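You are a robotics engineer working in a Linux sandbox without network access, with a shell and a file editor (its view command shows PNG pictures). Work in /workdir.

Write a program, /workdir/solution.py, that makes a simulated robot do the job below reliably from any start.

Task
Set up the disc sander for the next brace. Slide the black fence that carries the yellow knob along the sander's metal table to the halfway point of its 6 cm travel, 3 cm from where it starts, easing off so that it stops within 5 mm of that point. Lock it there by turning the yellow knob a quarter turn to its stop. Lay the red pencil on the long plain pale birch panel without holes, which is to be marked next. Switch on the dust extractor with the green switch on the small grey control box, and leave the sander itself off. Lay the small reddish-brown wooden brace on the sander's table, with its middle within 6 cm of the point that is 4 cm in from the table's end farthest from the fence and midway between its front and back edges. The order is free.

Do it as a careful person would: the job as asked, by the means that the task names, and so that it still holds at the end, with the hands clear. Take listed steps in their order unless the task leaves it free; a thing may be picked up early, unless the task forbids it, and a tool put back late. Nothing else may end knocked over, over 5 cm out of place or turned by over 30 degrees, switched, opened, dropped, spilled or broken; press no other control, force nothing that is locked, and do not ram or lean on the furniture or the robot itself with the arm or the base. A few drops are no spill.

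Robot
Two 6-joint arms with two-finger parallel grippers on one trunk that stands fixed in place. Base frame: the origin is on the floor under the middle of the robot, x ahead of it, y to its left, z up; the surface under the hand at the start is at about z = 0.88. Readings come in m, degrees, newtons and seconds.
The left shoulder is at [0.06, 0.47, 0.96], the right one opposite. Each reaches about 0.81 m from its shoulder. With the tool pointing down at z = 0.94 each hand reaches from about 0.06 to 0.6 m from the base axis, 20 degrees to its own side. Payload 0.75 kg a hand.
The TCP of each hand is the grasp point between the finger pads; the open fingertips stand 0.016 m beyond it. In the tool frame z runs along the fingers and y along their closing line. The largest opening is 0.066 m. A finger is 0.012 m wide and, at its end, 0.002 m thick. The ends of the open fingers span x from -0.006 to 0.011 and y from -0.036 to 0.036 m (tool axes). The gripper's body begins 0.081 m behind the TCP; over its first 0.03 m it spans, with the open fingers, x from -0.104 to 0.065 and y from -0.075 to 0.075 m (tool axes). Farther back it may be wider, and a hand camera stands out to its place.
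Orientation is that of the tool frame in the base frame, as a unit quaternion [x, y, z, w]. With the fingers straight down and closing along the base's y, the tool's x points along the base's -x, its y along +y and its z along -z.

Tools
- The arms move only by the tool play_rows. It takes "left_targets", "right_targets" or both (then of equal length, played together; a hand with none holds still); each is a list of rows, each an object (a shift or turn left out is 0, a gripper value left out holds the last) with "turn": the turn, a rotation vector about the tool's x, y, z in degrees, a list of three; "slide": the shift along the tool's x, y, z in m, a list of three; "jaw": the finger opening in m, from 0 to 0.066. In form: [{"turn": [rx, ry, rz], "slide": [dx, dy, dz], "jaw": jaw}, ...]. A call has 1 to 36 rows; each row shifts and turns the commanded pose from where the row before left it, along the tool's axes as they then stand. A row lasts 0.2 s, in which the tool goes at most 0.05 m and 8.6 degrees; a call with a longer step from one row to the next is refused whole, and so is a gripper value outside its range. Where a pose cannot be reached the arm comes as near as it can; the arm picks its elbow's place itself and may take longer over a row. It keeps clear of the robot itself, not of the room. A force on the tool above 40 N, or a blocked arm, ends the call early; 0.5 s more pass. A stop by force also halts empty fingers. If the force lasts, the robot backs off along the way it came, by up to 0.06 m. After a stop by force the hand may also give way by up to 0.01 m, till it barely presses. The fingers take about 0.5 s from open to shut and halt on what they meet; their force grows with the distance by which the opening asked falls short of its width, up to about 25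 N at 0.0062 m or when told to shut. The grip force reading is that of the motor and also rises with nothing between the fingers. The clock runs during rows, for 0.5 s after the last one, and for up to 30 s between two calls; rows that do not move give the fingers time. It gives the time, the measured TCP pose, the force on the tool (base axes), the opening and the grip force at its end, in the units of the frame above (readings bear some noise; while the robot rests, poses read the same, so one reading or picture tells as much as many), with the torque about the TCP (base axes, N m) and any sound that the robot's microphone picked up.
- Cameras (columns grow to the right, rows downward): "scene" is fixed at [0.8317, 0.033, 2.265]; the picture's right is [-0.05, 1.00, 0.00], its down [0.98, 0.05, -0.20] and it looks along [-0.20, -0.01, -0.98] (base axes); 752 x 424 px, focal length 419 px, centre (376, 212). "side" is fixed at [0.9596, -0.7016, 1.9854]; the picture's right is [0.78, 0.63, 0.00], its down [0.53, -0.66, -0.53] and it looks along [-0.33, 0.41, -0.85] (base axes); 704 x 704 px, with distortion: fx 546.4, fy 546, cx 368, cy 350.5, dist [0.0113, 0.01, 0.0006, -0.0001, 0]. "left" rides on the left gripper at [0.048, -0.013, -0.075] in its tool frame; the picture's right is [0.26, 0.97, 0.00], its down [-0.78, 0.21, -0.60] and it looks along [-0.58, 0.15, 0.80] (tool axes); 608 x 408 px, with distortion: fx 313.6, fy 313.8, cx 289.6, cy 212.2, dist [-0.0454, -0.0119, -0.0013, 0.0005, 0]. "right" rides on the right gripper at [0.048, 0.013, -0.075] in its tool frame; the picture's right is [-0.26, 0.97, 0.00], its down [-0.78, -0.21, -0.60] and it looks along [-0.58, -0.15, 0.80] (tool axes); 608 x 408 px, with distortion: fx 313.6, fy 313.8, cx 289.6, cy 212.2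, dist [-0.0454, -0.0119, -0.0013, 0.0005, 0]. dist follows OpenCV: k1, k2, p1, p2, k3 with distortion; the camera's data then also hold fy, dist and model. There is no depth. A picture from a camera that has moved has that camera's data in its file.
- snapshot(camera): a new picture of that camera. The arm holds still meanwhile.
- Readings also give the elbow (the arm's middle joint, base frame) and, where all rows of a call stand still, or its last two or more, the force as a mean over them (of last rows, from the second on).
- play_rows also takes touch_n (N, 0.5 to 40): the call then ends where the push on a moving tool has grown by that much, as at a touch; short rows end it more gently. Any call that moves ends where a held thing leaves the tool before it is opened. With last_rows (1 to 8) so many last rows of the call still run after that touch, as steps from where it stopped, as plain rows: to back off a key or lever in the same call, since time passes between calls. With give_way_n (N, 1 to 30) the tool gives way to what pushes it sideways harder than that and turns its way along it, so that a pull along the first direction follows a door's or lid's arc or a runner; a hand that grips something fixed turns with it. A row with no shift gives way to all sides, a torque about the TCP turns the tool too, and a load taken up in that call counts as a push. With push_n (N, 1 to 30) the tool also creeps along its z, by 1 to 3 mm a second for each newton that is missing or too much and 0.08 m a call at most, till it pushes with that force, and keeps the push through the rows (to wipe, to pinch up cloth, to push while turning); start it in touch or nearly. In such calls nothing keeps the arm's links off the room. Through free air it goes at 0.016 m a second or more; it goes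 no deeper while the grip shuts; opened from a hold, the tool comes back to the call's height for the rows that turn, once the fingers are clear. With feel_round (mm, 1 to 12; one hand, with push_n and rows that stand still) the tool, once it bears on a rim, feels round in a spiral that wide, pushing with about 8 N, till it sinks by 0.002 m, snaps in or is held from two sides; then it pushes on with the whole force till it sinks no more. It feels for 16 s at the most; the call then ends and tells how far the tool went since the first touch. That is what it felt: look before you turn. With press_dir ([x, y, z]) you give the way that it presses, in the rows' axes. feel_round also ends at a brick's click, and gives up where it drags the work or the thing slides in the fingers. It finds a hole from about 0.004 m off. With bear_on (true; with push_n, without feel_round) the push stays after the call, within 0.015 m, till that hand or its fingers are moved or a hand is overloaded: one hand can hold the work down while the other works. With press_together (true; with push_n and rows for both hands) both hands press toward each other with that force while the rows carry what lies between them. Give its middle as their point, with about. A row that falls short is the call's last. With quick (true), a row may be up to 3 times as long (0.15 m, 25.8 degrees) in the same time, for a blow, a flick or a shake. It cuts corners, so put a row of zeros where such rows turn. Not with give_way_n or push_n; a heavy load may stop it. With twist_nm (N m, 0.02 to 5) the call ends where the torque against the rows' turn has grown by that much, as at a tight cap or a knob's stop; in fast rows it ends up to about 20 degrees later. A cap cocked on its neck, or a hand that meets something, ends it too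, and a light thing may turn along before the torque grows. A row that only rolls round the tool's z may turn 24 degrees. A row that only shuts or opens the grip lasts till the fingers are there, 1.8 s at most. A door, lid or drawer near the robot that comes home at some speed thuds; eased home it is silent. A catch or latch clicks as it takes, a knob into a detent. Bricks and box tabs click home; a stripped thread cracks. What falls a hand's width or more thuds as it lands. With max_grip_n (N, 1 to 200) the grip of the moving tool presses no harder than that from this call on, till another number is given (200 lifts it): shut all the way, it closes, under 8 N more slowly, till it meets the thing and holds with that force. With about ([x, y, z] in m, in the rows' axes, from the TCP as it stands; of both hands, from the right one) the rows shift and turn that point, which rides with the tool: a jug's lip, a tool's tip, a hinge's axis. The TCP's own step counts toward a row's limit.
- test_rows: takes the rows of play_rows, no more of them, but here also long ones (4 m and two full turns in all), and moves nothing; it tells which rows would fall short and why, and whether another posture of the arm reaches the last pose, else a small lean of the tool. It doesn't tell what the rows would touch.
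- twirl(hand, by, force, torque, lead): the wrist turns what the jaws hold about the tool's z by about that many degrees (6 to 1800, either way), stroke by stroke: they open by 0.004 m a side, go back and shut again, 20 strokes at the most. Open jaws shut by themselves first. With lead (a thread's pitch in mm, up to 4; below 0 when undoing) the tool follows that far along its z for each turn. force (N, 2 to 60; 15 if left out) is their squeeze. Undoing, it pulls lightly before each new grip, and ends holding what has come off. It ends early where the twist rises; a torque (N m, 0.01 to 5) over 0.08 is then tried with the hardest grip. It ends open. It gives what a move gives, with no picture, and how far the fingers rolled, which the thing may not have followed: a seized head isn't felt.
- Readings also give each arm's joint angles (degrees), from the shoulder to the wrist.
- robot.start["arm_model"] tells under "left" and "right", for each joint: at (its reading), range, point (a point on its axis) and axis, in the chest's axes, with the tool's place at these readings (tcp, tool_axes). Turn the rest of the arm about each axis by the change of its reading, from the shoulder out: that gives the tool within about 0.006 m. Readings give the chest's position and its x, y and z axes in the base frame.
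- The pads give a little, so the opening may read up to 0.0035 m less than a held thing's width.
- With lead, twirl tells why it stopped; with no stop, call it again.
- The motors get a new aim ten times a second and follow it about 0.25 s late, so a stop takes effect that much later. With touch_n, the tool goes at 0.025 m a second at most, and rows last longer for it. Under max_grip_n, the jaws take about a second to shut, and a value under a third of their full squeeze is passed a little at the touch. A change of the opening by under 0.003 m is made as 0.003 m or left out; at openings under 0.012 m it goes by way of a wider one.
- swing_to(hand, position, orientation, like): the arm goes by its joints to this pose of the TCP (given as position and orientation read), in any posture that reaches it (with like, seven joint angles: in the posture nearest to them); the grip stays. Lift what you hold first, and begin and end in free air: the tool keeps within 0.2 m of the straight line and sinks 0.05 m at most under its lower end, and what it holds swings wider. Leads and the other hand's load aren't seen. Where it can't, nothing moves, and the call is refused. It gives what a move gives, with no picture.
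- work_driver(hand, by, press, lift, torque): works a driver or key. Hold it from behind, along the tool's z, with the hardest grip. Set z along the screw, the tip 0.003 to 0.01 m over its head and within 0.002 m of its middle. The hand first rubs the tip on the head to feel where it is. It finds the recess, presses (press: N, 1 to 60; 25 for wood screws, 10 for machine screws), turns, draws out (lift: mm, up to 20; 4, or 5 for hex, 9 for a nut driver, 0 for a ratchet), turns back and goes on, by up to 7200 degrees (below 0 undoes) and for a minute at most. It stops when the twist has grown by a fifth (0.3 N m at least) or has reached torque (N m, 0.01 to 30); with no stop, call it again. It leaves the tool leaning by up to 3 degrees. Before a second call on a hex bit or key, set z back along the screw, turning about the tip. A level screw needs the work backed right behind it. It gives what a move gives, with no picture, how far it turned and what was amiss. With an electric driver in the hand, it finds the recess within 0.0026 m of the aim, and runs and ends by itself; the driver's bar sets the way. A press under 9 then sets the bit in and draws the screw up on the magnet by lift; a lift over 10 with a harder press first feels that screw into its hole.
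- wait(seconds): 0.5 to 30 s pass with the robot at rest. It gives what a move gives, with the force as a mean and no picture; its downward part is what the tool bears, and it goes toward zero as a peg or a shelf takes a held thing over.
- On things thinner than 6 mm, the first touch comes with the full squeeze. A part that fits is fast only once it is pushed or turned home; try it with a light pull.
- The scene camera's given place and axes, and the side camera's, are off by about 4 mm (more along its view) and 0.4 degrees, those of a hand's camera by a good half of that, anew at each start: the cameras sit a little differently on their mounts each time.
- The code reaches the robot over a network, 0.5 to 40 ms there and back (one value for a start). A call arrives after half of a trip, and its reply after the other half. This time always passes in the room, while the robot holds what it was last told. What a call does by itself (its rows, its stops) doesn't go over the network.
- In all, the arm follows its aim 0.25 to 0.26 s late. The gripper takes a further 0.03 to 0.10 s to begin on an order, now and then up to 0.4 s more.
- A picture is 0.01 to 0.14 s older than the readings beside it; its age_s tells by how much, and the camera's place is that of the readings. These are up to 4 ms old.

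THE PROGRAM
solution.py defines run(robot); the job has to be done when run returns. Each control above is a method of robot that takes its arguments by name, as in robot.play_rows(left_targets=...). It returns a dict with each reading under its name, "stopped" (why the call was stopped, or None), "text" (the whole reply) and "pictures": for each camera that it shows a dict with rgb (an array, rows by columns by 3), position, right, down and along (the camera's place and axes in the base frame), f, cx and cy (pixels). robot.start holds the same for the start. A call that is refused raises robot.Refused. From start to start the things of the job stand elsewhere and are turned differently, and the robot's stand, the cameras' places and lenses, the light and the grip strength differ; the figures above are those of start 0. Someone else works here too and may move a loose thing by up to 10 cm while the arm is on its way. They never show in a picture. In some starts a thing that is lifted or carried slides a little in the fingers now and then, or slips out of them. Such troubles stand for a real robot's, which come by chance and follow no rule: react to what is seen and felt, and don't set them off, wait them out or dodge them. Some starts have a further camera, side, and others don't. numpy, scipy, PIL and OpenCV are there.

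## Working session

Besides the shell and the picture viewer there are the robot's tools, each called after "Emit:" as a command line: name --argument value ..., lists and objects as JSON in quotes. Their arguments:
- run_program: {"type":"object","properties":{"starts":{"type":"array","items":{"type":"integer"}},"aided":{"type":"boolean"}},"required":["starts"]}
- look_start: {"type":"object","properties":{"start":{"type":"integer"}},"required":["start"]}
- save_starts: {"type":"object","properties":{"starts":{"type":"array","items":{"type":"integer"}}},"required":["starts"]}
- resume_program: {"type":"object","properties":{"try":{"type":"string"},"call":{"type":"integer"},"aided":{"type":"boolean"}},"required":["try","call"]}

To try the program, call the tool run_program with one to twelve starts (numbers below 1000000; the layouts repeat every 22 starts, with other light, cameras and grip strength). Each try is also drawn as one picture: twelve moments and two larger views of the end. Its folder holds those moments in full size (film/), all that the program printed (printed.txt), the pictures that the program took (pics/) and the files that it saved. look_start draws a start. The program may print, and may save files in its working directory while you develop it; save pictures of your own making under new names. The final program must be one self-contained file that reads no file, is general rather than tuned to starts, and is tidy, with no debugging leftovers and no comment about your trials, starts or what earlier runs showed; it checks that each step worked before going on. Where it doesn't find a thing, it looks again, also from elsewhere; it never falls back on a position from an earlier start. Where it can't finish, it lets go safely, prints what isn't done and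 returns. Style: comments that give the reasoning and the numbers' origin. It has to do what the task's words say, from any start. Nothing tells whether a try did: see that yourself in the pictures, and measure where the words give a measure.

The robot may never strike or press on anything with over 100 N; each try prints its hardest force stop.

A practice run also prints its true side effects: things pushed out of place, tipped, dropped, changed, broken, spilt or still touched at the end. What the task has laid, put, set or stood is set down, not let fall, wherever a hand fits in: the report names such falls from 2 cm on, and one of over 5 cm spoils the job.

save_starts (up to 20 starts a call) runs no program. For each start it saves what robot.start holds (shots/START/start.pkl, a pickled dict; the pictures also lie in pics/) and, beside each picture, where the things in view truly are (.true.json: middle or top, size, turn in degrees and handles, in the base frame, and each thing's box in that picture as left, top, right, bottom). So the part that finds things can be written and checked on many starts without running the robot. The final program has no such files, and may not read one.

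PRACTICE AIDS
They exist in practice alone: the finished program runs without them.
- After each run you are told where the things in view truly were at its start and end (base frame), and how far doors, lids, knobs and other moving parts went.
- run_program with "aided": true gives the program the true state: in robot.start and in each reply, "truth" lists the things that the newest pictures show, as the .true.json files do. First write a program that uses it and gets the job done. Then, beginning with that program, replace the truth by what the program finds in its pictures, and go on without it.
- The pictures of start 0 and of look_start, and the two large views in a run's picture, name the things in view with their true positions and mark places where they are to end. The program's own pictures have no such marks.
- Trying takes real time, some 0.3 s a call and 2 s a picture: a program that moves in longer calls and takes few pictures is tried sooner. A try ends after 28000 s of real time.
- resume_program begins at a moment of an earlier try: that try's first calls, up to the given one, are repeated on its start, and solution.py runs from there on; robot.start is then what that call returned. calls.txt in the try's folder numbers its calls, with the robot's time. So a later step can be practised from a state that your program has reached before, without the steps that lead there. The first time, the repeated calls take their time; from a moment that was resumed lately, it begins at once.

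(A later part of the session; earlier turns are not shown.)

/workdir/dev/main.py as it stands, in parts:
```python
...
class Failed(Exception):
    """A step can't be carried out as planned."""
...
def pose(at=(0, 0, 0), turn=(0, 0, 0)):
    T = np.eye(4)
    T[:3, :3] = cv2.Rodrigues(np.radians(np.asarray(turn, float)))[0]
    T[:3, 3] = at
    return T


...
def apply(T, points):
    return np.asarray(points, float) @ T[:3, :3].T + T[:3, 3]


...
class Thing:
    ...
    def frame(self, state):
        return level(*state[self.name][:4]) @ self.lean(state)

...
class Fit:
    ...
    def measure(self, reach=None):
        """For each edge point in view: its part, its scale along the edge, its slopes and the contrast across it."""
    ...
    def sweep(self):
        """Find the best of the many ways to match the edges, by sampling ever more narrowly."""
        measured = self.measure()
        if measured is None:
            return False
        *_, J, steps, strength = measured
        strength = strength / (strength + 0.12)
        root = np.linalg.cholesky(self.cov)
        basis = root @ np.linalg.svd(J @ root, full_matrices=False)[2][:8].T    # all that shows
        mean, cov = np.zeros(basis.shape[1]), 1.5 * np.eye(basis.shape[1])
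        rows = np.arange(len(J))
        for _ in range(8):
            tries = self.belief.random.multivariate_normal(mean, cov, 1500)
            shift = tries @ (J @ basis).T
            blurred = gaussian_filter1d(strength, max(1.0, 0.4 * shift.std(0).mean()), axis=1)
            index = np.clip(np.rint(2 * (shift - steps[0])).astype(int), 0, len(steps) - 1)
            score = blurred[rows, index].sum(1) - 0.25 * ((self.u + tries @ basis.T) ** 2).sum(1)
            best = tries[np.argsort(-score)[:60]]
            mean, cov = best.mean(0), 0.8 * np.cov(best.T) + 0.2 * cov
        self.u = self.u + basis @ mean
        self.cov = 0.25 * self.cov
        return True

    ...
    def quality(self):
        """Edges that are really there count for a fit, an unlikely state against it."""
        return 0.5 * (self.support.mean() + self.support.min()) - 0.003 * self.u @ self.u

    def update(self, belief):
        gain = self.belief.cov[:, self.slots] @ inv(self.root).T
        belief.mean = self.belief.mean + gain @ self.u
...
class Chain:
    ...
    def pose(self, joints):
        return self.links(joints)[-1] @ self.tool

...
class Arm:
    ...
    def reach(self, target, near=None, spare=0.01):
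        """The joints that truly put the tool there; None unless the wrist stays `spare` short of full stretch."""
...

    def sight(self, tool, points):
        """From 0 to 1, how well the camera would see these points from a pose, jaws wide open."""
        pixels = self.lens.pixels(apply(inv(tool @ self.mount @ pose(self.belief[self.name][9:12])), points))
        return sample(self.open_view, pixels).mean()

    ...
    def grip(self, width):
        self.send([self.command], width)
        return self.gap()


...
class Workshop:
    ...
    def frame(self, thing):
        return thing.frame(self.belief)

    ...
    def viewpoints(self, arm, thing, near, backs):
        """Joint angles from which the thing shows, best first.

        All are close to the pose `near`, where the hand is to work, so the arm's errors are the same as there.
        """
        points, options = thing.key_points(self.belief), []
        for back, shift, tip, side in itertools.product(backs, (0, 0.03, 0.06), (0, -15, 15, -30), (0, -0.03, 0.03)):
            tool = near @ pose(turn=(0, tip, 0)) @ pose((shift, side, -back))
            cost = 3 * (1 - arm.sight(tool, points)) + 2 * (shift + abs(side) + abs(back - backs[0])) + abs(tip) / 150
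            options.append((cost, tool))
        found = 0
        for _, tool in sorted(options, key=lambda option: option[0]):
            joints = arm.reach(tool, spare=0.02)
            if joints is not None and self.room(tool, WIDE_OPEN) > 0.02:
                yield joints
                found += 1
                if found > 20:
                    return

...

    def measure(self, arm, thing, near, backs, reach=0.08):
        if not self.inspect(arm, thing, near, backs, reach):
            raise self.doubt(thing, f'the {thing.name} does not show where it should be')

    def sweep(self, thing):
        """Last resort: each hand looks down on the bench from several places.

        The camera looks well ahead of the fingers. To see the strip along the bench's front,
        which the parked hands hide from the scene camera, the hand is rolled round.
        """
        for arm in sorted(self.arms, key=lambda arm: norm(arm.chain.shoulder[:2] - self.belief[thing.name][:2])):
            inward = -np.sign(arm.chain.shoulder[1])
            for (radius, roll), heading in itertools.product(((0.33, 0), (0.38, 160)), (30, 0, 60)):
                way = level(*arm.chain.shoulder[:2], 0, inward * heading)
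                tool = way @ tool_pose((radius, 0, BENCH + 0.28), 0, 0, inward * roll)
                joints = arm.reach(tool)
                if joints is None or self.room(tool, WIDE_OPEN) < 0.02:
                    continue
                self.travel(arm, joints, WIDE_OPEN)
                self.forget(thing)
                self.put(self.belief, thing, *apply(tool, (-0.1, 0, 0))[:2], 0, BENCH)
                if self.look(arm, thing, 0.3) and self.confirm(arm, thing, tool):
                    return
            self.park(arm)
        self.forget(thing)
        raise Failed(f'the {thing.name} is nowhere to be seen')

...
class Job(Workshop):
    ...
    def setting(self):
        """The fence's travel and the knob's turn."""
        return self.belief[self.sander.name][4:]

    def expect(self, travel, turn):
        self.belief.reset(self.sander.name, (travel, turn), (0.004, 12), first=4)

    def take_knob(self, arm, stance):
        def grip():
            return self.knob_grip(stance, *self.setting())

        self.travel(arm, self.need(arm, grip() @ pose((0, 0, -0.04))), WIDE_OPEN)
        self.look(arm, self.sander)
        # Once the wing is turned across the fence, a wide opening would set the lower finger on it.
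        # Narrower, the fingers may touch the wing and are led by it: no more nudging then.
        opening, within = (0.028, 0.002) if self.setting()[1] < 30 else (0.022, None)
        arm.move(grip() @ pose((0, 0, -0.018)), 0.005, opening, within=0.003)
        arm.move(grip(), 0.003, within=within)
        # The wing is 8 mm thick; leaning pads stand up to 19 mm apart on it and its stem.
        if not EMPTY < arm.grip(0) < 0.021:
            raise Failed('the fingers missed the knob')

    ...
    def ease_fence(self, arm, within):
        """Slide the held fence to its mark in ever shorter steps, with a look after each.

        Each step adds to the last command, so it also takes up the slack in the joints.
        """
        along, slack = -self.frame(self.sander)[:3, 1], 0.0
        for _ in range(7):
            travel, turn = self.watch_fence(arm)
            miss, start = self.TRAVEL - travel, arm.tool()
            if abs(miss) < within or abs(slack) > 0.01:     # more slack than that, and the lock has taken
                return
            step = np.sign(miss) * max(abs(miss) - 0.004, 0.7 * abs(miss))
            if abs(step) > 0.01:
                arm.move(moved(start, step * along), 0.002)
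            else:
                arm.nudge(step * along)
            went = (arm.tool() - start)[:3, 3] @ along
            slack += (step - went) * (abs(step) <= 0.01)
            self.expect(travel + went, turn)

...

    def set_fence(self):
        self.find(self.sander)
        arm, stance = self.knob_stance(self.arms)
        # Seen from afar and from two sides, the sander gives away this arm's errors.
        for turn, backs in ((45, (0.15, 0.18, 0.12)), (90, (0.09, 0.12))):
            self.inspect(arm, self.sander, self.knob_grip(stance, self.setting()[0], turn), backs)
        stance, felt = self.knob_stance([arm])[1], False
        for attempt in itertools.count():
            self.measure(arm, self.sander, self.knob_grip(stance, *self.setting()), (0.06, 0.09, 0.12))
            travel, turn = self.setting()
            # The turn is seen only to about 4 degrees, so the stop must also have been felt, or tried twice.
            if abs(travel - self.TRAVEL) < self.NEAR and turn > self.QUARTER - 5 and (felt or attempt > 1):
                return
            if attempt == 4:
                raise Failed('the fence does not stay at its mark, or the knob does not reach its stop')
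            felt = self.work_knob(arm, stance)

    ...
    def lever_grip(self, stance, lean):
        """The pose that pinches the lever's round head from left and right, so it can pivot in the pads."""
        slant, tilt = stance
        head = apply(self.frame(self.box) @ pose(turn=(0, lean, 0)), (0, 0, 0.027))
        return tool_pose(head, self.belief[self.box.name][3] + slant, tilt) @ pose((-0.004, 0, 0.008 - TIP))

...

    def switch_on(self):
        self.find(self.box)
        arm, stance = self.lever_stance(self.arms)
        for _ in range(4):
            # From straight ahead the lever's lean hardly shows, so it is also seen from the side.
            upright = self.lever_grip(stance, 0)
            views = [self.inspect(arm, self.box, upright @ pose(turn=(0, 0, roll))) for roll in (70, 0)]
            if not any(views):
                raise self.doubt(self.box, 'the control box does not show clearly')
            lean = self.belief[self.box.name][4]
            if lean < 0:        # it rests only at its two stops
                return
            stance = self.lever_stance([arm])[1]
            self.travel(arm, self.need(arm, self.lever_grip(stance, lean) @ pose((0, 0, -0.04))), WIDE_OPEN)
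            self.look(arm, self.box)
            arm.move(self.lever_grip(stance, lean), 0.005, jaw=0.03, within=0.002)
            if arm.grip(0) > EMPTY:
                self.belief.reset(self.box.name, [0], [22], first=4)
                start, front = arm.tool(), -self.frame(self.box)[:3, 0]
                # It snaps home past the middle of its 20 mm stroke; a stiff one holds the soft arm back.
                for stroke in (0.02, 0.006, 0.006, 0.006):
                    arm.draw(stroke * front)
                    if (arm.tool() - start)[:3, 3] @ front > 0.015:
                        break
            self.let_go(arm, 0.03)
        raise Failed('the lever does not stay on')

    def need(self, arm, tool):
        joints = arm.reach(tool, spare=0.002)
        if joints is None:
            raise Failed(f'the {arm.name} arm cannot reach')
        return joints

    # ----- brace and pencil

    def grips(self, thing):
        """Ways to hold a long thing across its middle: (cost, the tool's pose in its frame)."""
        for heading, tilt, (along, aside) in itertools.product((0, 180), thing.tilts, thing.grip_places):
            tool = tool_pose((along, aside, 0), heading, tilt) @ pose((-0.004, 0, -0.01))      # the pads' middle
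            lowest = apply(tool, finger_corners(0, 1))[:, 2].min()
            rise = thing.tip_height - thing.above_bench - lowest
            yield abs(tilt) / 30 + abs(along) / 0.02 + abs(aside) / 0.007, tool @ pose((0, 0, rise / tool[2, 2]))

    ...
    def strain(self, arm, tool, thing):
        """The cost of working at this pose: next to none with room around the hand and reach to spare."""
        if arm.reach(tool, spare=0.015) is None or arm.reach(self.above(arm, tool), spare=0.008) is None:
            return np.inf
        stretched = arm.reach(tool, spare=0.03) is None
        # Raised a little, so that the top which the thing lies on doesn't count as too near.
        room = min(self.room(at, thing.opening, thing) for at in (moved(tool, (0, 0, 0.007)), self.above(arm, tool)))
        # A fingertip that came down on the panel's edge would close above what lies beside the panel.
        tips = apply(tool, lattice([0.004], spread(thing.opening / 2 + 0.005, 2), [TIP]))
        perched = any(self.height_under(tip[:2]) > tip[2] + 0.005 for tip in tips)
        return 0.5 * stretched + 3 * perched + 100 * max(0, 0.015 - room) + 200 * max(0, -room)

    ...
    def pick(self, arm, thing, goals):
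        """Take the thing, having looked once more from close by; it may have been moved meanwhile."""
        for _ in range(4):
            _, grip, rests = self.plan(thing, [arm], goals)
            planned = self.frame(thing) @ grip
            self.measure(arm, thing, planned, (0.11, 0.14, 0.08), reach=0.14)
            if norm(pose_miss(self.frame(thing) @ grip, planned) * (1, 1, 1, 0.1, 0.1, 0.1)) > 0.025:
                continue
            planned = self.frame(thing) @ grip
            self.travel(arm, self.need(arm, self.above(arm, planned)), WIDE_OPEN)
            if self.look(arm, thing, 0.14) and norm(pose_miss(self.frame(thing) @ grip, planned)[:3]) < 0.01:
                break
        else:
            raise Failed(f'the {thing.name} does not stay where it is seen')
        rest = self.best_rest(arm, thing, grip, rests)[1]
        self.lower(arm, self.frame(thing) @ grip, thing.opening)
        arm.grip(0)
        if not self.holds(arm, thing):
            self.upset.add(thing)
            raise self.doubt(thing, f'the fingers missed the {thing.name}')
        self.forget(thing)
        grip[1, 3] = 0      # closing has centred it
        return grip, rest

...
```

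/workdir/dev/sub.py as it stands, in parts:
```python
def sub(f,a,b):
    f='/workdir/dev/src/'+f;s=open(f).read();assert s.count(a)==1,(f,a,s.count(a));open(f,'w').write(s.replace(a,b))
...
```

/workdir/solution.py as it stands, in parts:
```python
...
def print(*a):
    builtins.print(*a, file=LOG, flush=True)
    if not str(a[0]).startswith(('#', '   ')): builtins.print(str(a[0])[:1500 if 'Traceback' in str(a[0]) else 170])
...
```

```bash
cd /workdir/dev; cat > /tmp/tidy3.py <<'EOF'
from sub import *
sub('p4.py', '''        rows = np.arange(len(J))
        for _ in range(8):
''', '''        rows = np.arange(len(J))
        # Each round draws anew around the best 4 % of the last, and blurs the edges less.
        for _ in range(8):
''')
sub('p4.py', '''        """Edges that are really there count for a fit, an unlikely state against it."""
''', '''        """Edges that are really there count for a fit, an unlikely state against it.

        Ten deviations cost 0.3, which is what sets a true match apart from a chance one.
        """
''')
sub('p6.py', '''            tool = near @ pose(turn=(0, tip, 0)) @ pose((shift, side, -back))
''', '''            tool = near @ pose(turn=(0, tip, 0)) @ pose((shift, side, -back))
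            # Seeing all of it counts most: 5 cm or 15 degrees of straying cost as little as missing 3 % of it.
''')
sub('p6.py', '''        which the parked hands hide from the scene camera, the hand is rolled round.
''', '''        which the parked hands hide from the scene camera, the hand is rolled round.
        From 28 cm up a picture covers over half a metre, so places 30 degrees apart overlap well.
''')
sub('p6.py', '''    def measure(self, arm, thing, near, backs, reach=0.08):
''', '''    def measure(self, arm, thing, near, backs, reach=0.08):
        """Like inspect, for when the step can't go on without it."""
''')
sub('p7.py', '''    def expect(self, travel, turn):
''', '''    def expect(self, travel, turn):
        """Note a new setting. The pads give, so the hand's own motion tells it only to 4 mm and 12 degrees."""
''')
sub('p7.py', '''    def take_knob(self, arm, stance):
''', '''    def take_knob(self, arm, stance):
        """A last look from 4 cm off, line up with the tips just short of the wing, then close on it."""
''')
sub('p7.py', '''            step = np.sign(miss) * max(''', '''            # Aim short, by 4 mm or by three tenths, so that it eases up to the mark.
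            step = np.sign(miss) * max(''')
sub('p7.py', '''    def set_fence(self):
''', '''    def set_fence(self):
        """Work the knob until a picture with the hand off it shows the fence at its mark and locked."""
''')
sub('p7.py', '''        head = apply(self.frame(self.box) @ pose(turn=(0, lean, 0)), (0, 0, 0.027))
''', '''        # The head is 27 mm from the pivot. The tips go 8 mm past it, which keeps them off the box.
        head = apply(self.frame(self.box) @ pose(turn=(0, lean, 0)), (0, 0, 0.027))
''')
sub('p7.py', '''    def switch_on(self):
''', '''    def switch_on(self):
        """Pull the green lever to the front until a picture with the hand off it shows it there."""
''')
sub('p7.py', '''        """Ways to hold a long thing across its middle: (cost, the tool's pose in its frame)."""
''', '''        """Ways to hold a long thing across its middle: (cost, the tool's pose in its frame).

        Upright and centred is surest. A lean of 30 degrees, 2 cm along it or 7 mm aside each cost 1.
        """
''')
sub('p7.py', '''        return 0.5 * stretched + 3 * perched''', '''        # The 15 mm cover the arm's errors. Touching something costs more than the most awkward grip.
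        return 0.5 * stretched + 3 * perched''')
sub('p7.py', '''        """Take the thing, having looked once more from close by; it may have been moved meanwhile."""
''', '''        """Take the thing, having looked once more from close by; it may have been moved meanwhile.

        The looks reach 14 cm: the 10 cm that it may be moved, and the cameras' errors. Where it
        turns out to lie farther off than the fingers' opening allows for, the grip is planned anew.
        """
''')
sub('p7.py', '''    def need(self, arm, tool):
        joints = arm.reach(tool, spare=0.002)
        if joints is None:
            raise Failed(f'the {arm.name} arm cannot reach')
        return joints

''', '')
sub('p5.py', '''    def sight(self, tool, points):''', '''    def must_reach(self, target):
        joints = self.reach(target, spare=0.002)
        if joints is None:
            raise Failed(f'the {self.name} arm cannot reach')
        return joints

    def sight(self, tool, points):''')
import re
s = open('src/p7.py').read()
s = s.replace('self.need(arm, ', 'arm.must_reach(')
open('src/p7.py', 'w').write(s)
EOF
PYTHONPATH=. python /tmp/tidy3.py; ./build.sh; cp main.py ../solution.py; awk 'length>120{print FILENAME": "FNR": "length}' ../solution.py; grep -n "need(\|must_reach" ../solution.py; python -c "
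import sys; sys.path.insert(0,'/workdir'); import solution; print('ok')"; wc -l ../solution.py; md5sum ../solution.py
```

```text
919:    def must_reach(self, target):
1457:        self.travel(arm, arm.must_reach(grip() @ pose((0, 0, -0.04))), WIDE_OPEN)
1507:            return arm.must_reach(self.knob_grip(stance, self.TRAVEL, turn))[5]
1587:            self.travel(arm, arm.must_reach(self.lever_grip(stance, lean) @ pose((0, 0, -0.04))), WIDE_OPEN)
1676:        roll = arm.must_reach(self.frame(thing) @ grip)[5]
1681:            options.append((cost + (cost < np.inf and abs(arm.must_reach(rest @ grip)[5] - roll) / 300), rest))
1718:            self.travel(arm, arm.must_reach(self.above(arm, planned)), WIDE_OPEN)
1773:                self.travel(arm, arm.must_reach(self.above(arm, place @ grip)), load=load)
ok
1856 ../solution.py
426f73943b7eca72ad0f6d7e344039bb  ../solution.py
```

Emit:
run_program --starts '[1000,1001,1002,1003,1004,1005,1006,1007,1008,1009,1010,1011]'

```text
start 1000: the program ran to its end; ended at 252 s after 149 calls; force stops 0; side effects: none; picture: runs/035_start1000/film.png
truly, at the start (base frame, m): sander fence middle [0.496, -0.002, 1.072], slid to 0.0 (shut 0.0, open 0.06); fence lock middle [0.483, -0.001, 1.098], turned to 0.0 degrees (shut 0.0, open 90.0); pencil middle [0.296, -0.254, 0.884], turned -27.0 degrees; birch back panel middle [0.816, -0.395, 0.884], turned -1.0 degrees; extractor switch middle [0.607, 0.22, 0.957], turned to -22.0 degrees (shut -22.0, open 22.0); hardwood brace middle [0.441, -0.387, 0.895], turned -136.0 degrees; sander table top [0.493, -0.115, 1.062], turned -90.0 degrees; tape measure middle [0.3, -0.55, 0.913], turned -90.0 degrees
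truly, at the end (base frame, m): sander fence middle [0.496, -0.029, 1.072], slid to 0.0274 (shut 0.0, open 0.06); fence lock middle [0.483, -0.028, 1.098], turned to 90.0 degrees (shut 0.0, open 90.0); pencil middle [0.576, -0.382, 0.893], turned -76.0 degrees; birch back panel middle [0.816, -0.395, 0.884], turned -1.0 degrees; extractor switch middle [0.593, 0.22, 0.957], turned to 21.5 degrees (shut -22.0, open 22.0); hardwood brace middle [0.487, -0.141, 1.077], turned -120.0 degrees; sander table top [0.493, -0.115, 1.062], turned -90.0 degrees; tape measure middle [0.3, -0.55, 0.913], turned -90.0 degrees
truly, parts that move: sander fence slides from 0 (shut) to 60 (open) mm: 0 at the start, 0 to 33.4 on the way, 27.4 at the end; fence lock turns from 0 (shut) to 90 (open) degrees: 0 at the start, 0 to 90 on the way, 90 at the end; extractor switch turns from -22 (shut) to 22 (open) degrees: -22 at the start, -22 to 21.5 on the way, 21.5 at the end; sander switch turns from -22 (shut) to 22 (open) degrees: -22 at the start, -22 to -22 on the way, -22 at the end; sanding disc turns from 0 (shut) to 360 (open) degrees: -0 at the start, -0 to -0 on the way, -0 at the end
Trying to set and lock the fence: the left arm was stopped: stopped in row 21 (left hand): the held thing left the tool; the commanded pose is now the measured one

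start 1001: the program ran to its end; ended at 219 s after 128 calls; force stops 0; side effects: none; picture: runs/035_start1001/film.png
truly, at the start (base frame, m): sander fence middle [0.496, -0.002, 1.072], slid to 0.0 (shut 0.0, open 0.06); fence lock middle [0.483, -0.001, 1.098], turned to 0.0 degrees (shut 0.0, open 90.0); pencil middle [0.289, -0.354, 0.884], turned -109.0 degrees; birch back panel middle [0.816, -0.395, 0.884], turned -1.0 degrees; extractor switch middle [0.607, 0.22, 0.957], turned to -22.0 degrees (shut -22.0, open 22.0); hardwood brace middle [0.433, -0.403, 0.895], turned -127.0 degrees; sander table top [0.493, -0.115, 1.062], turned -90.0 degrees; tape measure middle [0.3, -0.55, 0.913], turned -90.0 degrees
truly, at the end (base frame, m): sander fence middle [0.496, -0.03, 1.072], slid to 0.0286 (shut 0.0, open 0.06); fence lock middle [0.483, -0.029, 1.098], turned to 90.0 degrees (shut 0.0, open 90.0); pencil middle [0.579, -0.385, 0.893], turned -106.0 degrees; birch back panel middle [0.816, -0.395, 0.884], turned -2.0 degrees; extractor switch middle [0.593, 0.22, 0.957], turned to 22.0 degrees (shut -22.0, open 22.0); hardwood brace middle [0.483, -0.146, 1.077], turned -121.0 degrees; sander table top [0.493, -0.115, 1.062], turned -90.0 degrees; tape measure middle [0.3, -0.55, 0.913], turned -90.0 degrees
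truly, parts that move: sander fence slides from 0 (shut) to 60 (open) mm: 0 at the start, 0 to 33.4 on the way, 28.6 at the end; fence lock turns from 0 (shut) to 90 (open) degrees: 0 at the start, 0 to 90 on the way, 90 at the end; extractor switch turns from -22 (shut) to 22 (open) degrees: -22 at the start, -22 to 22 on the way, 22 at the end; sander switch turns from -22 (shut) to 22 (open) degrees: -22 at the start, -22 to -22 on the way, -22 at the end; sanding disc turns from 0 (shut) to 360 (open) degrees: -0 at the start, -0 to -0 on the way, -0 at the end

start 1002: the program ran to its end; ended at 204 s after 117 calls; force stops 0; side effects: none; picture: runs/035_start1002/film.png
truly, at the start (base frame, m): sander fence middle [0.496, 0.048, 1.072], slid to 0.0 (shut 0.0, open 0.06); fence lock middle [0.483, 0.049, 1.098], turned to 0.0 degrees (shut 0.0, open 90.0); pencil middle [0.306, -0.289, 0.884], turned 19.0 degrees; birch back panel middle [0.816, -0.345, 0.884], turned -1.0 degrees; extractor switch middle [0.607, 0.27, 0.957], turned to -22.0 degrees (shut -22.0, open 22.0); hardwood brace middle [0.456, -0.364, 0.895], turned -120.0 degrees; sander table top [0.493, -0.065, 1.062], turned -90.0 degrees; tape measure middle [0.3, -0.5, 0.913], turned -90.0 degrees
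truly, at the end (base frame, m): sander fence middle [0.496, 0.016, 1.072], slid to 0.0324 (shut 0.0, open 0.06); fence lock middle [0.483, 0.017, 1.098], turned to 90.0 degrees (shut 0.0, open 90.0); pencil middle [0.575, -0.345, 0.893], turned 72.0 degrees; birch back panel middle [0.815, -0.344, 0.884], turned -2.0 degrees; extractor switch middle [0.593, 0.27, 0.957], turned to 22.0 degrees (shut -22.0, open 22.0); hardwood brace middle [0.49, -0.07, 1.077], turned -120.0 degrees; sander table top [0.493, -0.065, 1.062], turned -90.0 degrees; tape measure middle [0.3, -0.5, 0.913], turned -90.0 degrees
truly, parts that move: sander fence slides from 0 (shut) to 60 (open) mm: 0 at the start, 0 to 32.4 on the way, 32.4 at the end; fence lock turns from 0 (shut) to 90 (open) degrees: 0 at the start, 0 to 90 on the way, 90 at the end; extractor switch turns from -22 (shut) to 22 (open) degrees: -22 at the start, -22 to 22 on the way, 22 at the end; sanding disc turns from 0 (shut) to 360 (open) degrees: -0 at the start, -0 to -0 on the way, -0 at the end; sander switch turns from -22 (shut) to 22 (open) degrees: -22 at the start, -22 to -22 on the way, -22 at the end; blast gate slides from 0 (shut) to 70 (open) mm: 0 at the start, 0 to 0 on the way, 0 at the end

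start 1003: the program ran to its end; ended at 202 s after 116 calls; force stops 0; side effects: none; picture: runs/035_start1003/film.png
truly, at the start (base frame, m): sander fence middle [0.496, 0.048, 1.072], slid to 0.0 (shut 0.0, open 0.06); fence lock middle [0.483, 0.049, 1.098], turned to 0.0 degrees (shut 0.0, open 90.0); pencil middle [0.252, -0.135, 0.884], turned -82.0 degrees; birch back panel middle [0.816, -0.345, 0.884], turned -1.0 degrees; extractor switch middle [0.607, 0.27, 0.957], turned to -22.0 degrees (shut -22.0, open 22.0); hardwood brace middle [0.474, -0.335, 0.895], turned -81.0 degrees; sander table top [0.493, -0.065, 1.062], turned -90.0 degrees; tape measure middle [0.3, -0.5, 0.913], turned -90.0 degrees
truly, at the end (base frame, m): sander fence middle [0.496, 0.017, 1.072], slid to 0.0309 (shut 0.0, open 0.06); fence lock middle [0.483, 0.018, 1.098], turned to 90.0 degrees (shut 0.0, open 90.0); pencil middle [0.576, -0.33, 0.893], turned -109.0 degrees; birch back panel middle [0.815, -0.344, 0.884], turned -2.0 degrees; extractor switch middle [0.593, 0.27, 0.957], turned to 22.0 degrees (shut -22.0, open 22.0); hardwood brace middle [0.487, -0.095, 1.077], turned -119.0 degrees; sander table top [0.493, -0.065, 1.062], turned -90.0 degrees; tape measure middle [0.3, -0.5, 0.913], turned -90.0 degrees
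truly, parts that move: sander fence slides from 0 (shut) to 60 (open) mm: 0 at the start, 0 to 30.9 on the way, 30.9 at the end; fence lock turns from 0 (shut) to 90 (open) degrees: 0 at the start, 0 to 90 on the way, 90 at the end; extractor switch turns from -22 (shut) to 22 (open) degrees: -22 at the start, -22 to 22 on the way, 22 at the end; sanding disc turns from 0 (shut) to 360 (open) degrees: -0 at the start, -0 to -0 on the way, -0 at the end; sander switch turns from -22 (shut) to 22 (open) degrees: -22 at the start, -22 to -22 on the way, -22 at the end

start 1004: the program ran to its end; ended at 213 s after 130 calls; force stops 0; side effects: none; picture: runs/035_start1004/film.png
truly, at the start (base frame, m): sander fence middle [0.496, 0.048, 1.072], slid to 0.0 (shut 0.0, open 0.06); fence lock middle [0.483, 0.049, 1.098], turned to 0.0 degrees (shut 0.0, open 90.0); pencil middle [0.33, -0.272, 0.884], turned -25.0 degrees; birch back panel middle [0.816, -0.345, 0.884], turned -1.0 degrees; extractor switch middle [0.607, 0.27, 0.957], turned to -22.0 degrees (shut -22.0, open 22.0); hardwood brace middle [0.461, -0.266, 0.895], turned 106.0 degrees; sander table top [0.493, -0.065, 1.062], turned -90.0 degrees; tape measure middle [0.3, -0.5, 0.913], turned -90.0 degrees
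truly, at the end (base frame, m): sander fence middle [0.496, 0.019, 1.072], slid to 0.0295 (shut 0.0, open 0.06); fence lock middle [0.483, 0.02, 1.098], turned to 90.0 degrees (shut 0.0, open 90.0); pencil middle [0.578, -0.339, 0.893], turned -77.0 degrees; birch back panel middle [0.816, -0.345, 0.884], turned -1.0 degrees; extractor switch middle [0.593, 0.27, 0.957], turned to 21.6 degrees (shut -22.0, open 22.0); hardwood brace middle [0.484, -0.08, 1.077], turned 61.0 degrees; sander table top [0.493, -0.065, 1.062], turned -90.0 degrees; tape measure middle [0.3, -0.5, 0.913], turned -90.0 degrees
truly, parts that move: sander fence slides from 0 (shut) to 60 (open) mm: 0 at the start, 0 to 32.6 on the way, 29.5 at the end; fence lock turns from 0 (shut) to 90 (open) degrees: 0 at the start, 0 to 90 on the way, 90 at the end; extractor switch turns from -22 (shut) to 22 (open) degrees: -22 at the start, -22 to 21.6 on the way, 21.6 at the end; sanding disc turns from 0 (shut) to 360 (open) degrees: -0 at the start, -0 to -0 on the way, -0 at the end; sander switch turns from -22 (shut) to 22 (open) degrees: -22 at the start, -22 to -22 on the way, -22 at the end

start 1005: the program ran to its end; ended at 206 s after 118 calls; force stops 0; side effects: none; picture: runs/035_start1005/film.png
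truly, at the start (base frame, m): sander fence middle [0.496, -0.002, 1.072], slid to 0.0 (shut 0.0, open 0.06); fence lock middle [0.483, -0.001, 1.098], turned to 0.0 degrees (shut 0.0, open 90.0); pencil middle [0.304, -0.326, 0.884], turned 3.0 degrees; birch back panel middle [0.816, -0.395, 0.884], turned -1.0 degrees; extractor switch middle [0.607, 0.22, 0.957], turned to -22.0 degrees (shut -22.0, open 22.0); hardwood brace middle [0.44, -0.341, 0.895], turned -91.0 degrees; sander table top [0.493, -0.115, 1.062], turned -90.0 degrees; tape measure middle [0.3, -0.55, 0.913], turned -90.0 degrees
truly, at the end (base frame, m): sander fence middle [0.496, -0.03, 1.072], slid to 0.0282 (shut 0.0, open 0.06); fence lock middle [0.483, -0.029, 1.098], turned to 90.0 degrees (shut 0.0, open 90.0); pencil middle [0.573, -0.398, 0.893], turned 72.0 degrees; birch back panel middle [0.814, -0.394, 0.884], turned -2.0 degrees; extractor switch middle [0.593, 0.22, 0.957], turned to 22.0 degrees (shut -22.0, open 22.0); hardwood brace middle [0.484, -0.131, 1.077], turned -120.0 degrees; sander table top [0.493, -0.115, 1.062], turned -90.0 degrees; tape measure middle [0.3, -0.55, 0.913], turned -90.0 degrees
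truly, parts that move: sander fence slides from 0 (shut) to 60 (open) mm: 0 at the start, 0 to 32.4 on the way, 28.2 at the end; fence lock turns from 0 (shut) to 90 (open) degrees: 0 at the start, 0 to 90 on the way, 90 at the end; extractor switch turns from -22 (shut) to 22 (open) degrees: -22 at the start, -22 to 22 on the way, 22 at the end; sanding disc turns from 0 (shut) to 360 (open) degrees: -0 at the start, -0 to -0 on the way, -0 at the end; sander switch turns from -22 (shut) to 22 (open) degrees: -22 at the start, -22 to -22 on the way, -22 at the end; blast gate slides from 0 (shut) to 70 (open) mm: 0 at the start, 0 to 0 on the way, 0 at the end

start 1006: the program ran to its end; ended at 214 s after 120 calls; force stops 0; side effects: none; picture: runs/035_start1006/film.png
truly, at the start (base frame, m): sander fence middle [0.496, -0.002, 1.072], slid to 0.0 (shut 0.0, open 0.06); fence lock middle [0.483, -0.001, 1.098], turned to 0.0 degrees (shut 0.0, open 90.0); pencil middle [0.347, -0.367, 0.884], turned -77.0 degrees; birch back panel middle [0.816, -0.395, 0.884], turned -1.0 degrees; extractor switch middle [0.607, 0.22, 0.957], turned to -22.0 degrees (shut -22.0, open 22.0); hardwood brace middle [0.447, -0.341, 0.895], turned -55.0 degrees; sander table top [0.493, -0.115, 1.062], turned -90.0 degrees; tape measure middle [0.3, -0.55, 0.913], turned -90.0 degrees
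truly, at the end (base frame, m): sander fence middle [0.496, -0.03, 1.072], slid to 0.0279 (shut 0.0, open 0.06); fence lock middle [0.483, -0.029, 1.098], turned to 90.0 degrees (shut 0.0, open 90.0); pencil middle [0.578, -0.379, 0.893], turned -77.0 degrees; birch back panel middle [0.816, -0.395, 0.884], turned -1.0 degrees; extractor switch middle [0.593, 0.22, 0.957], turned to 21.5 degrees (shut -22.0, open 22.0); hardwood brace middle [0.488, -0.129, 1.077], turned -119.0 degrees; sander table top [0.493, -0.115, 1.062], turned -90.0 degrees; tape measure middle [0.3, -0.55, 0.913], turned -90.0 degrees
truly, parts that move: sander fence slides from 0 (shut) to 60 (open) mm: 0 at the start, 0 to 31.9 on the way, 27.9 at the end; fence lock turns from 0 (shut) to 90 (open) degrees: 0 at the start, 0 to 90 on the way, 90 at the end; extractor switch turns from -22 (shut) to 22 (open) degrees: -22 at the start, -22 to 21.5 on the way, 21.5 at the end; sander switch turns from -22 (shut) to 22 (open) degrees: -22 at the start, -22 to -22 on the way, -22 at the end; sanding disc turns from 0 (shut) to 360 (open) degrees: -0 at the start, -0 to -0 on the way, -0 at the end

start 1007: the program ran to its end; ended at 213 s after 127 calls; force stops 0; side effects: none; picture: runs/035_start1007/film.png
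truly, at the start (base frame, m): sander fence middle [0.496, -0.002, 1.072], slid to 0.0 (shut 0.0, open 0.06); fence lock middle [0.483, -0.001, 1.098], turned to 0.0 degrees (shut 0.0, open 90.0); pencil middle [0.301, -0.332, 0.884], turned -76.0 degrees; birch back panel middle [0.816, -0.395, 0.884], turned -1.0 degrees; extractor switch middle [0.607, 0.22, 0.957], turned to -22.0 degrees (shut -22.0, open 22.0); hardwood brace middle [0.471, -0.329, 0.895], turned 88.0 degrees; sander table top [0.493, -0.115, 1.062], turned -90.0 degrees; tape measure middle [0.3, -0.55, 0.913], turned -90.0 degrees
truly, at the end (base frame, m): sander fence middle [0.496, -0.03, 1.072], slid to 0.0285 (shut 0.0, open 0.06); fence lock middle [0.483, -0.029, 1.098], turned to 90.0 degrees (shut 0.0, open 90.0); pencil middle [0.577, -0.387, 0.893], turned -105.0 degrees; birch back panel middle [0.816, -0.395, 0.884], turned -2.0 degrees; extractor switch middle [0.593, 0.22, 0.957], turned to 21.3 degrees (shut -22.0, open 22.0); hardwood brace middle [0.489, -0.126, 1.077], turned 61.0 degrees; sander table top [0.493, -0.115, 1.062], turned -90.0 degrees; tape measure middle [0.3, -0.55, 0.913], turned -90.0 degrees
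truly, parts that move: sander fence slides from 0 (shut) to 60 (open) mm: 0 at the start, 0 to 33.3 on the way, 28.5 at the end; fence lock turns from 0 (shut) to 90 (open) degrees: 0 at the start, 0 to 90 on the way, 90 at the end; extractor switch turns from -22 (shut) to 22 (open) degrees: -22 at the start, -22 to 21.3 on the way, 21.3 at the end; sander switch turns from -22 (shut) to 22 (open) degrees: -22 at the start, -22 to -22 on the way, -22 at the end; sanding disc turns from 0 (shut) to 360 (open) degrees: -0 at the start, -0 to -0 on the way, -0 at the end

start 1008: the program ran to its end; ended at 207 s after 121 calls; force stops 0; side effects: none; picture: runs/035_start1008/film.png
truly, at the start (base frame, m): sander fence middle [0.496, 0.048, 1.072], slid to 0.0 (shut 0.0, open 0.06); fence lock middle [0.483, 0.049, 1.098], turned to 0.0 degrees (shut 0.0, open 90.0); pencil middle [0.347, -0.354, 0.884], turned -117.0 degrees; birch back panel middle [0.816, -0.345, 0.884], turned -1.0 degrees; extractor switch middle [0.607, 0.27, 0.957], turned to -22.0 degrees (shut -22.0, open 22.0); hardwood brace middle [0.466, -0.339, 0.895], turned 102.0 degrees; sander table top [0.493, -0.065, 1.062], turned -90.0 degrees; tape measure middle [0.3, -0.5, 0.913], turned -90.0 degrees
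truly, at the end (base frame, m): sander fence middle [0.496, 0.018, 1.072], slid to 0.0308 (shut 0.0, open 0.06); fence lock middle [0.483, 0.019, 1.098], turned to 90.0 degrees (shut 0.0, open 90.0); pencil middle [0.577, -0.343, 0.893], turned -107.0 degrees; birch back panel middle [0.816, -0.345, 0.884], turned -2.0 degrees; extractor switch middle [0.593, 0.27, 0.957], turned to 22.0 degrees (shut -22.0, open 22.0); hardwood brace middle [0.487, -0.074, 1.077], turned 60.0 degrees; sander table top [0.493, -0.065, 1.062], turned -90.0 degrees; tape measure middle [0.3, -0.5, 0.913], turned -90.0 degrees
truly, parts that move: sander fence slides from 0 (shut) to 60 (open) mm: 0 at the start, 0 to 30.8 on the way, 30.8 at the end; fence lock turns from 0 (shut) to 90 (open) degrees: 0 at the start, 0 to 90 on the way, 90 at the end; extractor switch turns from -22 (shut) to 22 (open) degrees: -22 at the start, -22 to 22 on the way, 22 at the end; sander switch turns from -22 (shut) to 22 (open) degrees: -22 at the start, -22 to -22 on the way, -22 at the end; sanding disc turns from 0 (shut) to 360 (open) degrees: -0 at the start, -0 to -0 on the way, -0 at the end

start 1009: the program ran to its end; ended at 250 s after 133 calls; force stops 0; side effects: none; picture: runs/035_start1009/film.png
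truly, at the start (base frame, m): sander fence middle [0.496, -0.002, 1.072], slid to 0.0 (shut 0.0, open 0.06); fence lock middle [0.483, -0.001, 1.098], turned to 0.0 degrees (shut 0.0, open 90.0); pencil middle [0.355, -0.395, 0.884], turned 117.0 degrees; birch back panel middle [0.816, -0.395, 0.884], turned -1.0 degrees; extractor switch middle [0.607, 0.22, 0.957], turned to -22.0 degrees (shut -22.0, open 22.0); hardwood brace middle [0.458, -0.347, 0.895], turned 104.0 degrees; sander table top [0.493, -0.115, 1.062], turned -90.0 degrees; tape measure middle [0.3, -0.55, 0.913], turned -90.0 degrees
truly, at the end (base frame, m): sander fence middle [0.496, -0.034, 1.072], slid to 0.0319 (shut 0.0, open 0.06); fence lock middle [0.483, -0.033, 1.098], turned to 90.0 degrees (shut 0.0, open 90.0); pencil middle [0.583, -0.388, 0.893], turned 101.0 degrees; birch back panel middle [0.816, -0.395, 0.884], turned -2.0 degrees; extractor switch middle [0.593, 0.22, 0.957], turned to 22.0 degrees (shut -22.0, open 22.0); hardwood brace middle [0.485, -0.131, 1.077], turned 61.0 degrees; sander table top [0.493, -0.115, 1.062], turned -90.0 degrees; tape measure middle [0.3, -0.55, 0.913], turned -90.0 degrees
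truly, parts that move: sander fence slides from 0 (shut) to 60 (open) mm: 0 at the start, 0 to 31.9 on the way, 31.9 at the end; fence lock turns from 0 (shut) to 90 (open) degrees: 0 at the start, 0 to 90 on the way, 90 at the end; extractor switch turns from -22 (shut) to 22 (open) degrees: -22 at the start, -22 to 22 on the way, 22 at the end; sanding disc turns from 0 (shut) to 360 (open) degrees: -0 at the start, -0 to -0 on the way, -0 at the end; sander switch turns from -22 (shut) to 22 (open) degrees: -22 at the start, -22 to -22 on the way, -22 at the end

start 1010: the program ran to its end; ended at 191 s after 111 calls; force stops 0; side effects: none; picture: runs/035_start1010/film.png
truly, at the start (base frame, m): sander fence middle [0.496, 0.098, 1.072], slid to 0.0 (shut 0.0, open 0.06); fence lock middle [0.483, 0.099, 1.098], turned to 0.0 degrees (shut 0.0, open 90.0); pencil middle [0.378, -0.321, 0.884], turned -82.0 degrees; birch back panel middle [0.816, -0.295, 0.884], turned -1.0 degrees; extractor switch middle [0.607, 0.32, 0.957], turned to -22.0 degrees (shut -22.0, open 22.0); hardwood brace middle [0.441, -0.282, 0.895], turned -91.0 degrees; sander table top [0.493, -0.015, 1.062], turned -90.0 degrees; tape measure middle [0.3, -0.45, 0.913], turned -90.0 degrees
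truly, at the end (base frame, m): sander fence middle [0.496, 0.067, 1.072], slid to 0.0311 (shut 0.0, open 0.06); fence lock middle [0.483, 0.068, 1.098], turned to 90.0 degrees (shut 0.0, open 90.0); pencil middle [0.573, -0.285, 0.893], turned -76.0 degrees; birch back panel middle [0.816, -0.295, 0.884], turned -1.0 degrees; extractor switch middle [0.593, 0.32, 0.957], turned to 22.0 degrees (shut -22.0, open 22.0); hardwood brace middle [0.488, -0.024, 1.077], turned -120.0 degrees; sander table top [0.493, -0.015, 1.062], turned -90.0 degrees; tape measure middle [0.3, -0.45, 0.913], turned -90.0 degrees
truly, parts that move: sander fence slides from 0 (shut) to 60 (open) mm: 0 at the start, 0 to 31.1 on the way, 31.1 at the end; fence lock turns from 0 (shut) to 90 (open) degrees: 0 at the start, 0 to 90 on the way, 90 at the end; extractor switch turns from -22 (shut) to 22 (open) degrees: -22 at the start, -22 to 22 on the way, 22 at the end; sander switch turns from -22 (shut) to 22 (open) degrees: -22 at the start, -22 to -22 on the way, -22 at the end; sanding disc turns from 0 (shut) to 360 (open) degrees: -0 at the start, -0 to -0 on the way, -0 at the end

start 1011: the program ran to its end; ended at 202 s after 118 calls; force stops 0; side effects: none; picture: runs/035_start1011/film.png
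truly, at the start (base frame, m): sander fence middle [0.496, 0.098, 1.072], slid to 0.0 (shut 0.0, open 0.06); fence lock middle [0.483, 0.099, 1.098], turned to 0.0 degrees (shut 0.0, open 90.0); pencil middle [0.332, -0.214, 0.884], turned 167.0 degrees; birch back panel middle [0.816, -0.295, 0.884], turned -1.0 degrees; extractor switch middle [0.607, 0.32, 0.957], turned to -22.0 degrees (shut -22.0, open 22.0); hardwood brace middle [0.467, -0.209, 0.895], turned -101.0 degrees; sander table top [0.493, -0.015, 1.062], turned -90.0 degrees; tape measure middle [0.3, -0.45, 0.913], turned -90.0 degrees
truly, at the end (base frame, m): sander fence middle [0.496, 0.068, 1.072], slid to 0.0301 (shut 0.0, open 0.06); fence lock middle [0.483, 0.069, 1.098], turned to 90.0 degrees (shut 0.0, open 90.0); pencil middle [0.58, -0.299, 0.893], turned 105.0 degrees; birch back panel middle [0.816, -0.295, 0.884], turned -1.0 degrees; extractor switch middle [0.593, 0.32, 0.957], turned to 22.0 degrees (shut -22.0, open 22.0); hardwood brace middle [0.489, -0.023, 1.077], turned -119.0 degrees; sander table top [0.493, -0.015, 1.062], turned -90.0 degrees; tape measure middle [0.3, -0.45, 0.913], turned -90.0 degrees
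truly, parts that move: sander fence slides from 0 (shut) to 60 (open) mm: 0 at the start, 0 to 30.1 on the way, 30.1 at the end; fence lock turns from 0 (shut) to 90 (open) degrees: 0 at the start, 0 to 90 on the way, 90 at the end; extractor switch turns from -22 (shut) to 22 (open) degrees: -22 at the start, -22 to 22 on the way, 22 at the end; sander switch turns from -22 (shut) to 22 (open) degrees: -22 at the start, -22 to -22 on the way, -22 at the end; sanding disc turns from 0 (shut) to 360 (open) degrees: -0 at the start, -0 to -0 on the way, -0 at the end
```

```bash
cd /workdir/runs/035_start1000; ls; ls pics | head -40 | tr '\n' ' '; echo; sed -n 1,60p calls.txt | cut -c1-170
```

```text
calls.txt
film
film.png
pics
printed.txt
solution.py
000_left.json 000_left.png 000_right.json 000_right.png 000_scene.json 000_scene.png 000_side.json 000_side.png 003_left.json 003_left.png 006_left.json 006_left.png 009_left.json 009_left.png 011_left.json 011_left.png 021_left.json 021_left.png 023_left.json 023_left.png 026_left.json 026_left.png 028_left.json 028_left.png 030_left.json 030_left.png 032_left.json 032_left.png 035_left.json 035_left.png 037_left.json 037_left.png 047_left.json 047_left.png 049_left.json 049_left.png 052_left.json 052_left.png 054_left.json 054_left.png 
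1 10.2 s play_rows
2 10.2 s snapshot
3 15.3 s play_rows
4 15.3 s snapshot
5 22.5 s play_rows
6 22.5 s snapshot
7 24.4 s play_rows
8 24.5 s snapshot
9 26.7 s play_rows
10 27.7 s play_rows
11 29.6 s play_rows
12 30.5 s play_rows
13 31.4 s play_rows
14 32.4 s play_rows
15 33.3 s play_rows
16 33.3 s snapshot
17 37.2 s play_rows
18 37.2 s snapshot
19 38.7 s play_rows
20 38.7 s snapshot
21 40.2 s play_rows
22 40.2 s snapshot
23 41.6 s play_rows
24 41.7 s snapshot
25 43.3 s play_rows
26 43.4 s snapshot
27 44.9 s play_rows
28 44.9 s snapshot
29 48.4 s play_rows
30 48.4 s snapshot
31 53.9 s play_rows
32 55.5 s play_rows
33 61.4 s play_rows
34 62.1 s swing_to
35 62.9 s swing_to
36 67.3 s play_rows
37 67.3 s snapshot
38 71.6 s play_rows
39 71.6 s snapshot
40 73.7 s play_rows
41 73.7 s snapshot
42 75.8 s play_rows
43 75.8 s snapshot
44 78.2 s play_rows
45 79.2 s play_rows
46 80.1 s play_rows
47 81.0 s play_rows
48 82.0 s play_rows
49 83.9 s play_rows
50 84.8 s play_rows
51 86.3 s play_rows
52 86.3 s snapshot
53 87.9 s play_rows
54 89.5 s play_rows
55 90.7 s play_rows
56 90.7 s snapshot
57 97.0 s play_rows
58 97.7 s swing_to
59 98.4 s swing_to
60 102.5 s play_rows
```

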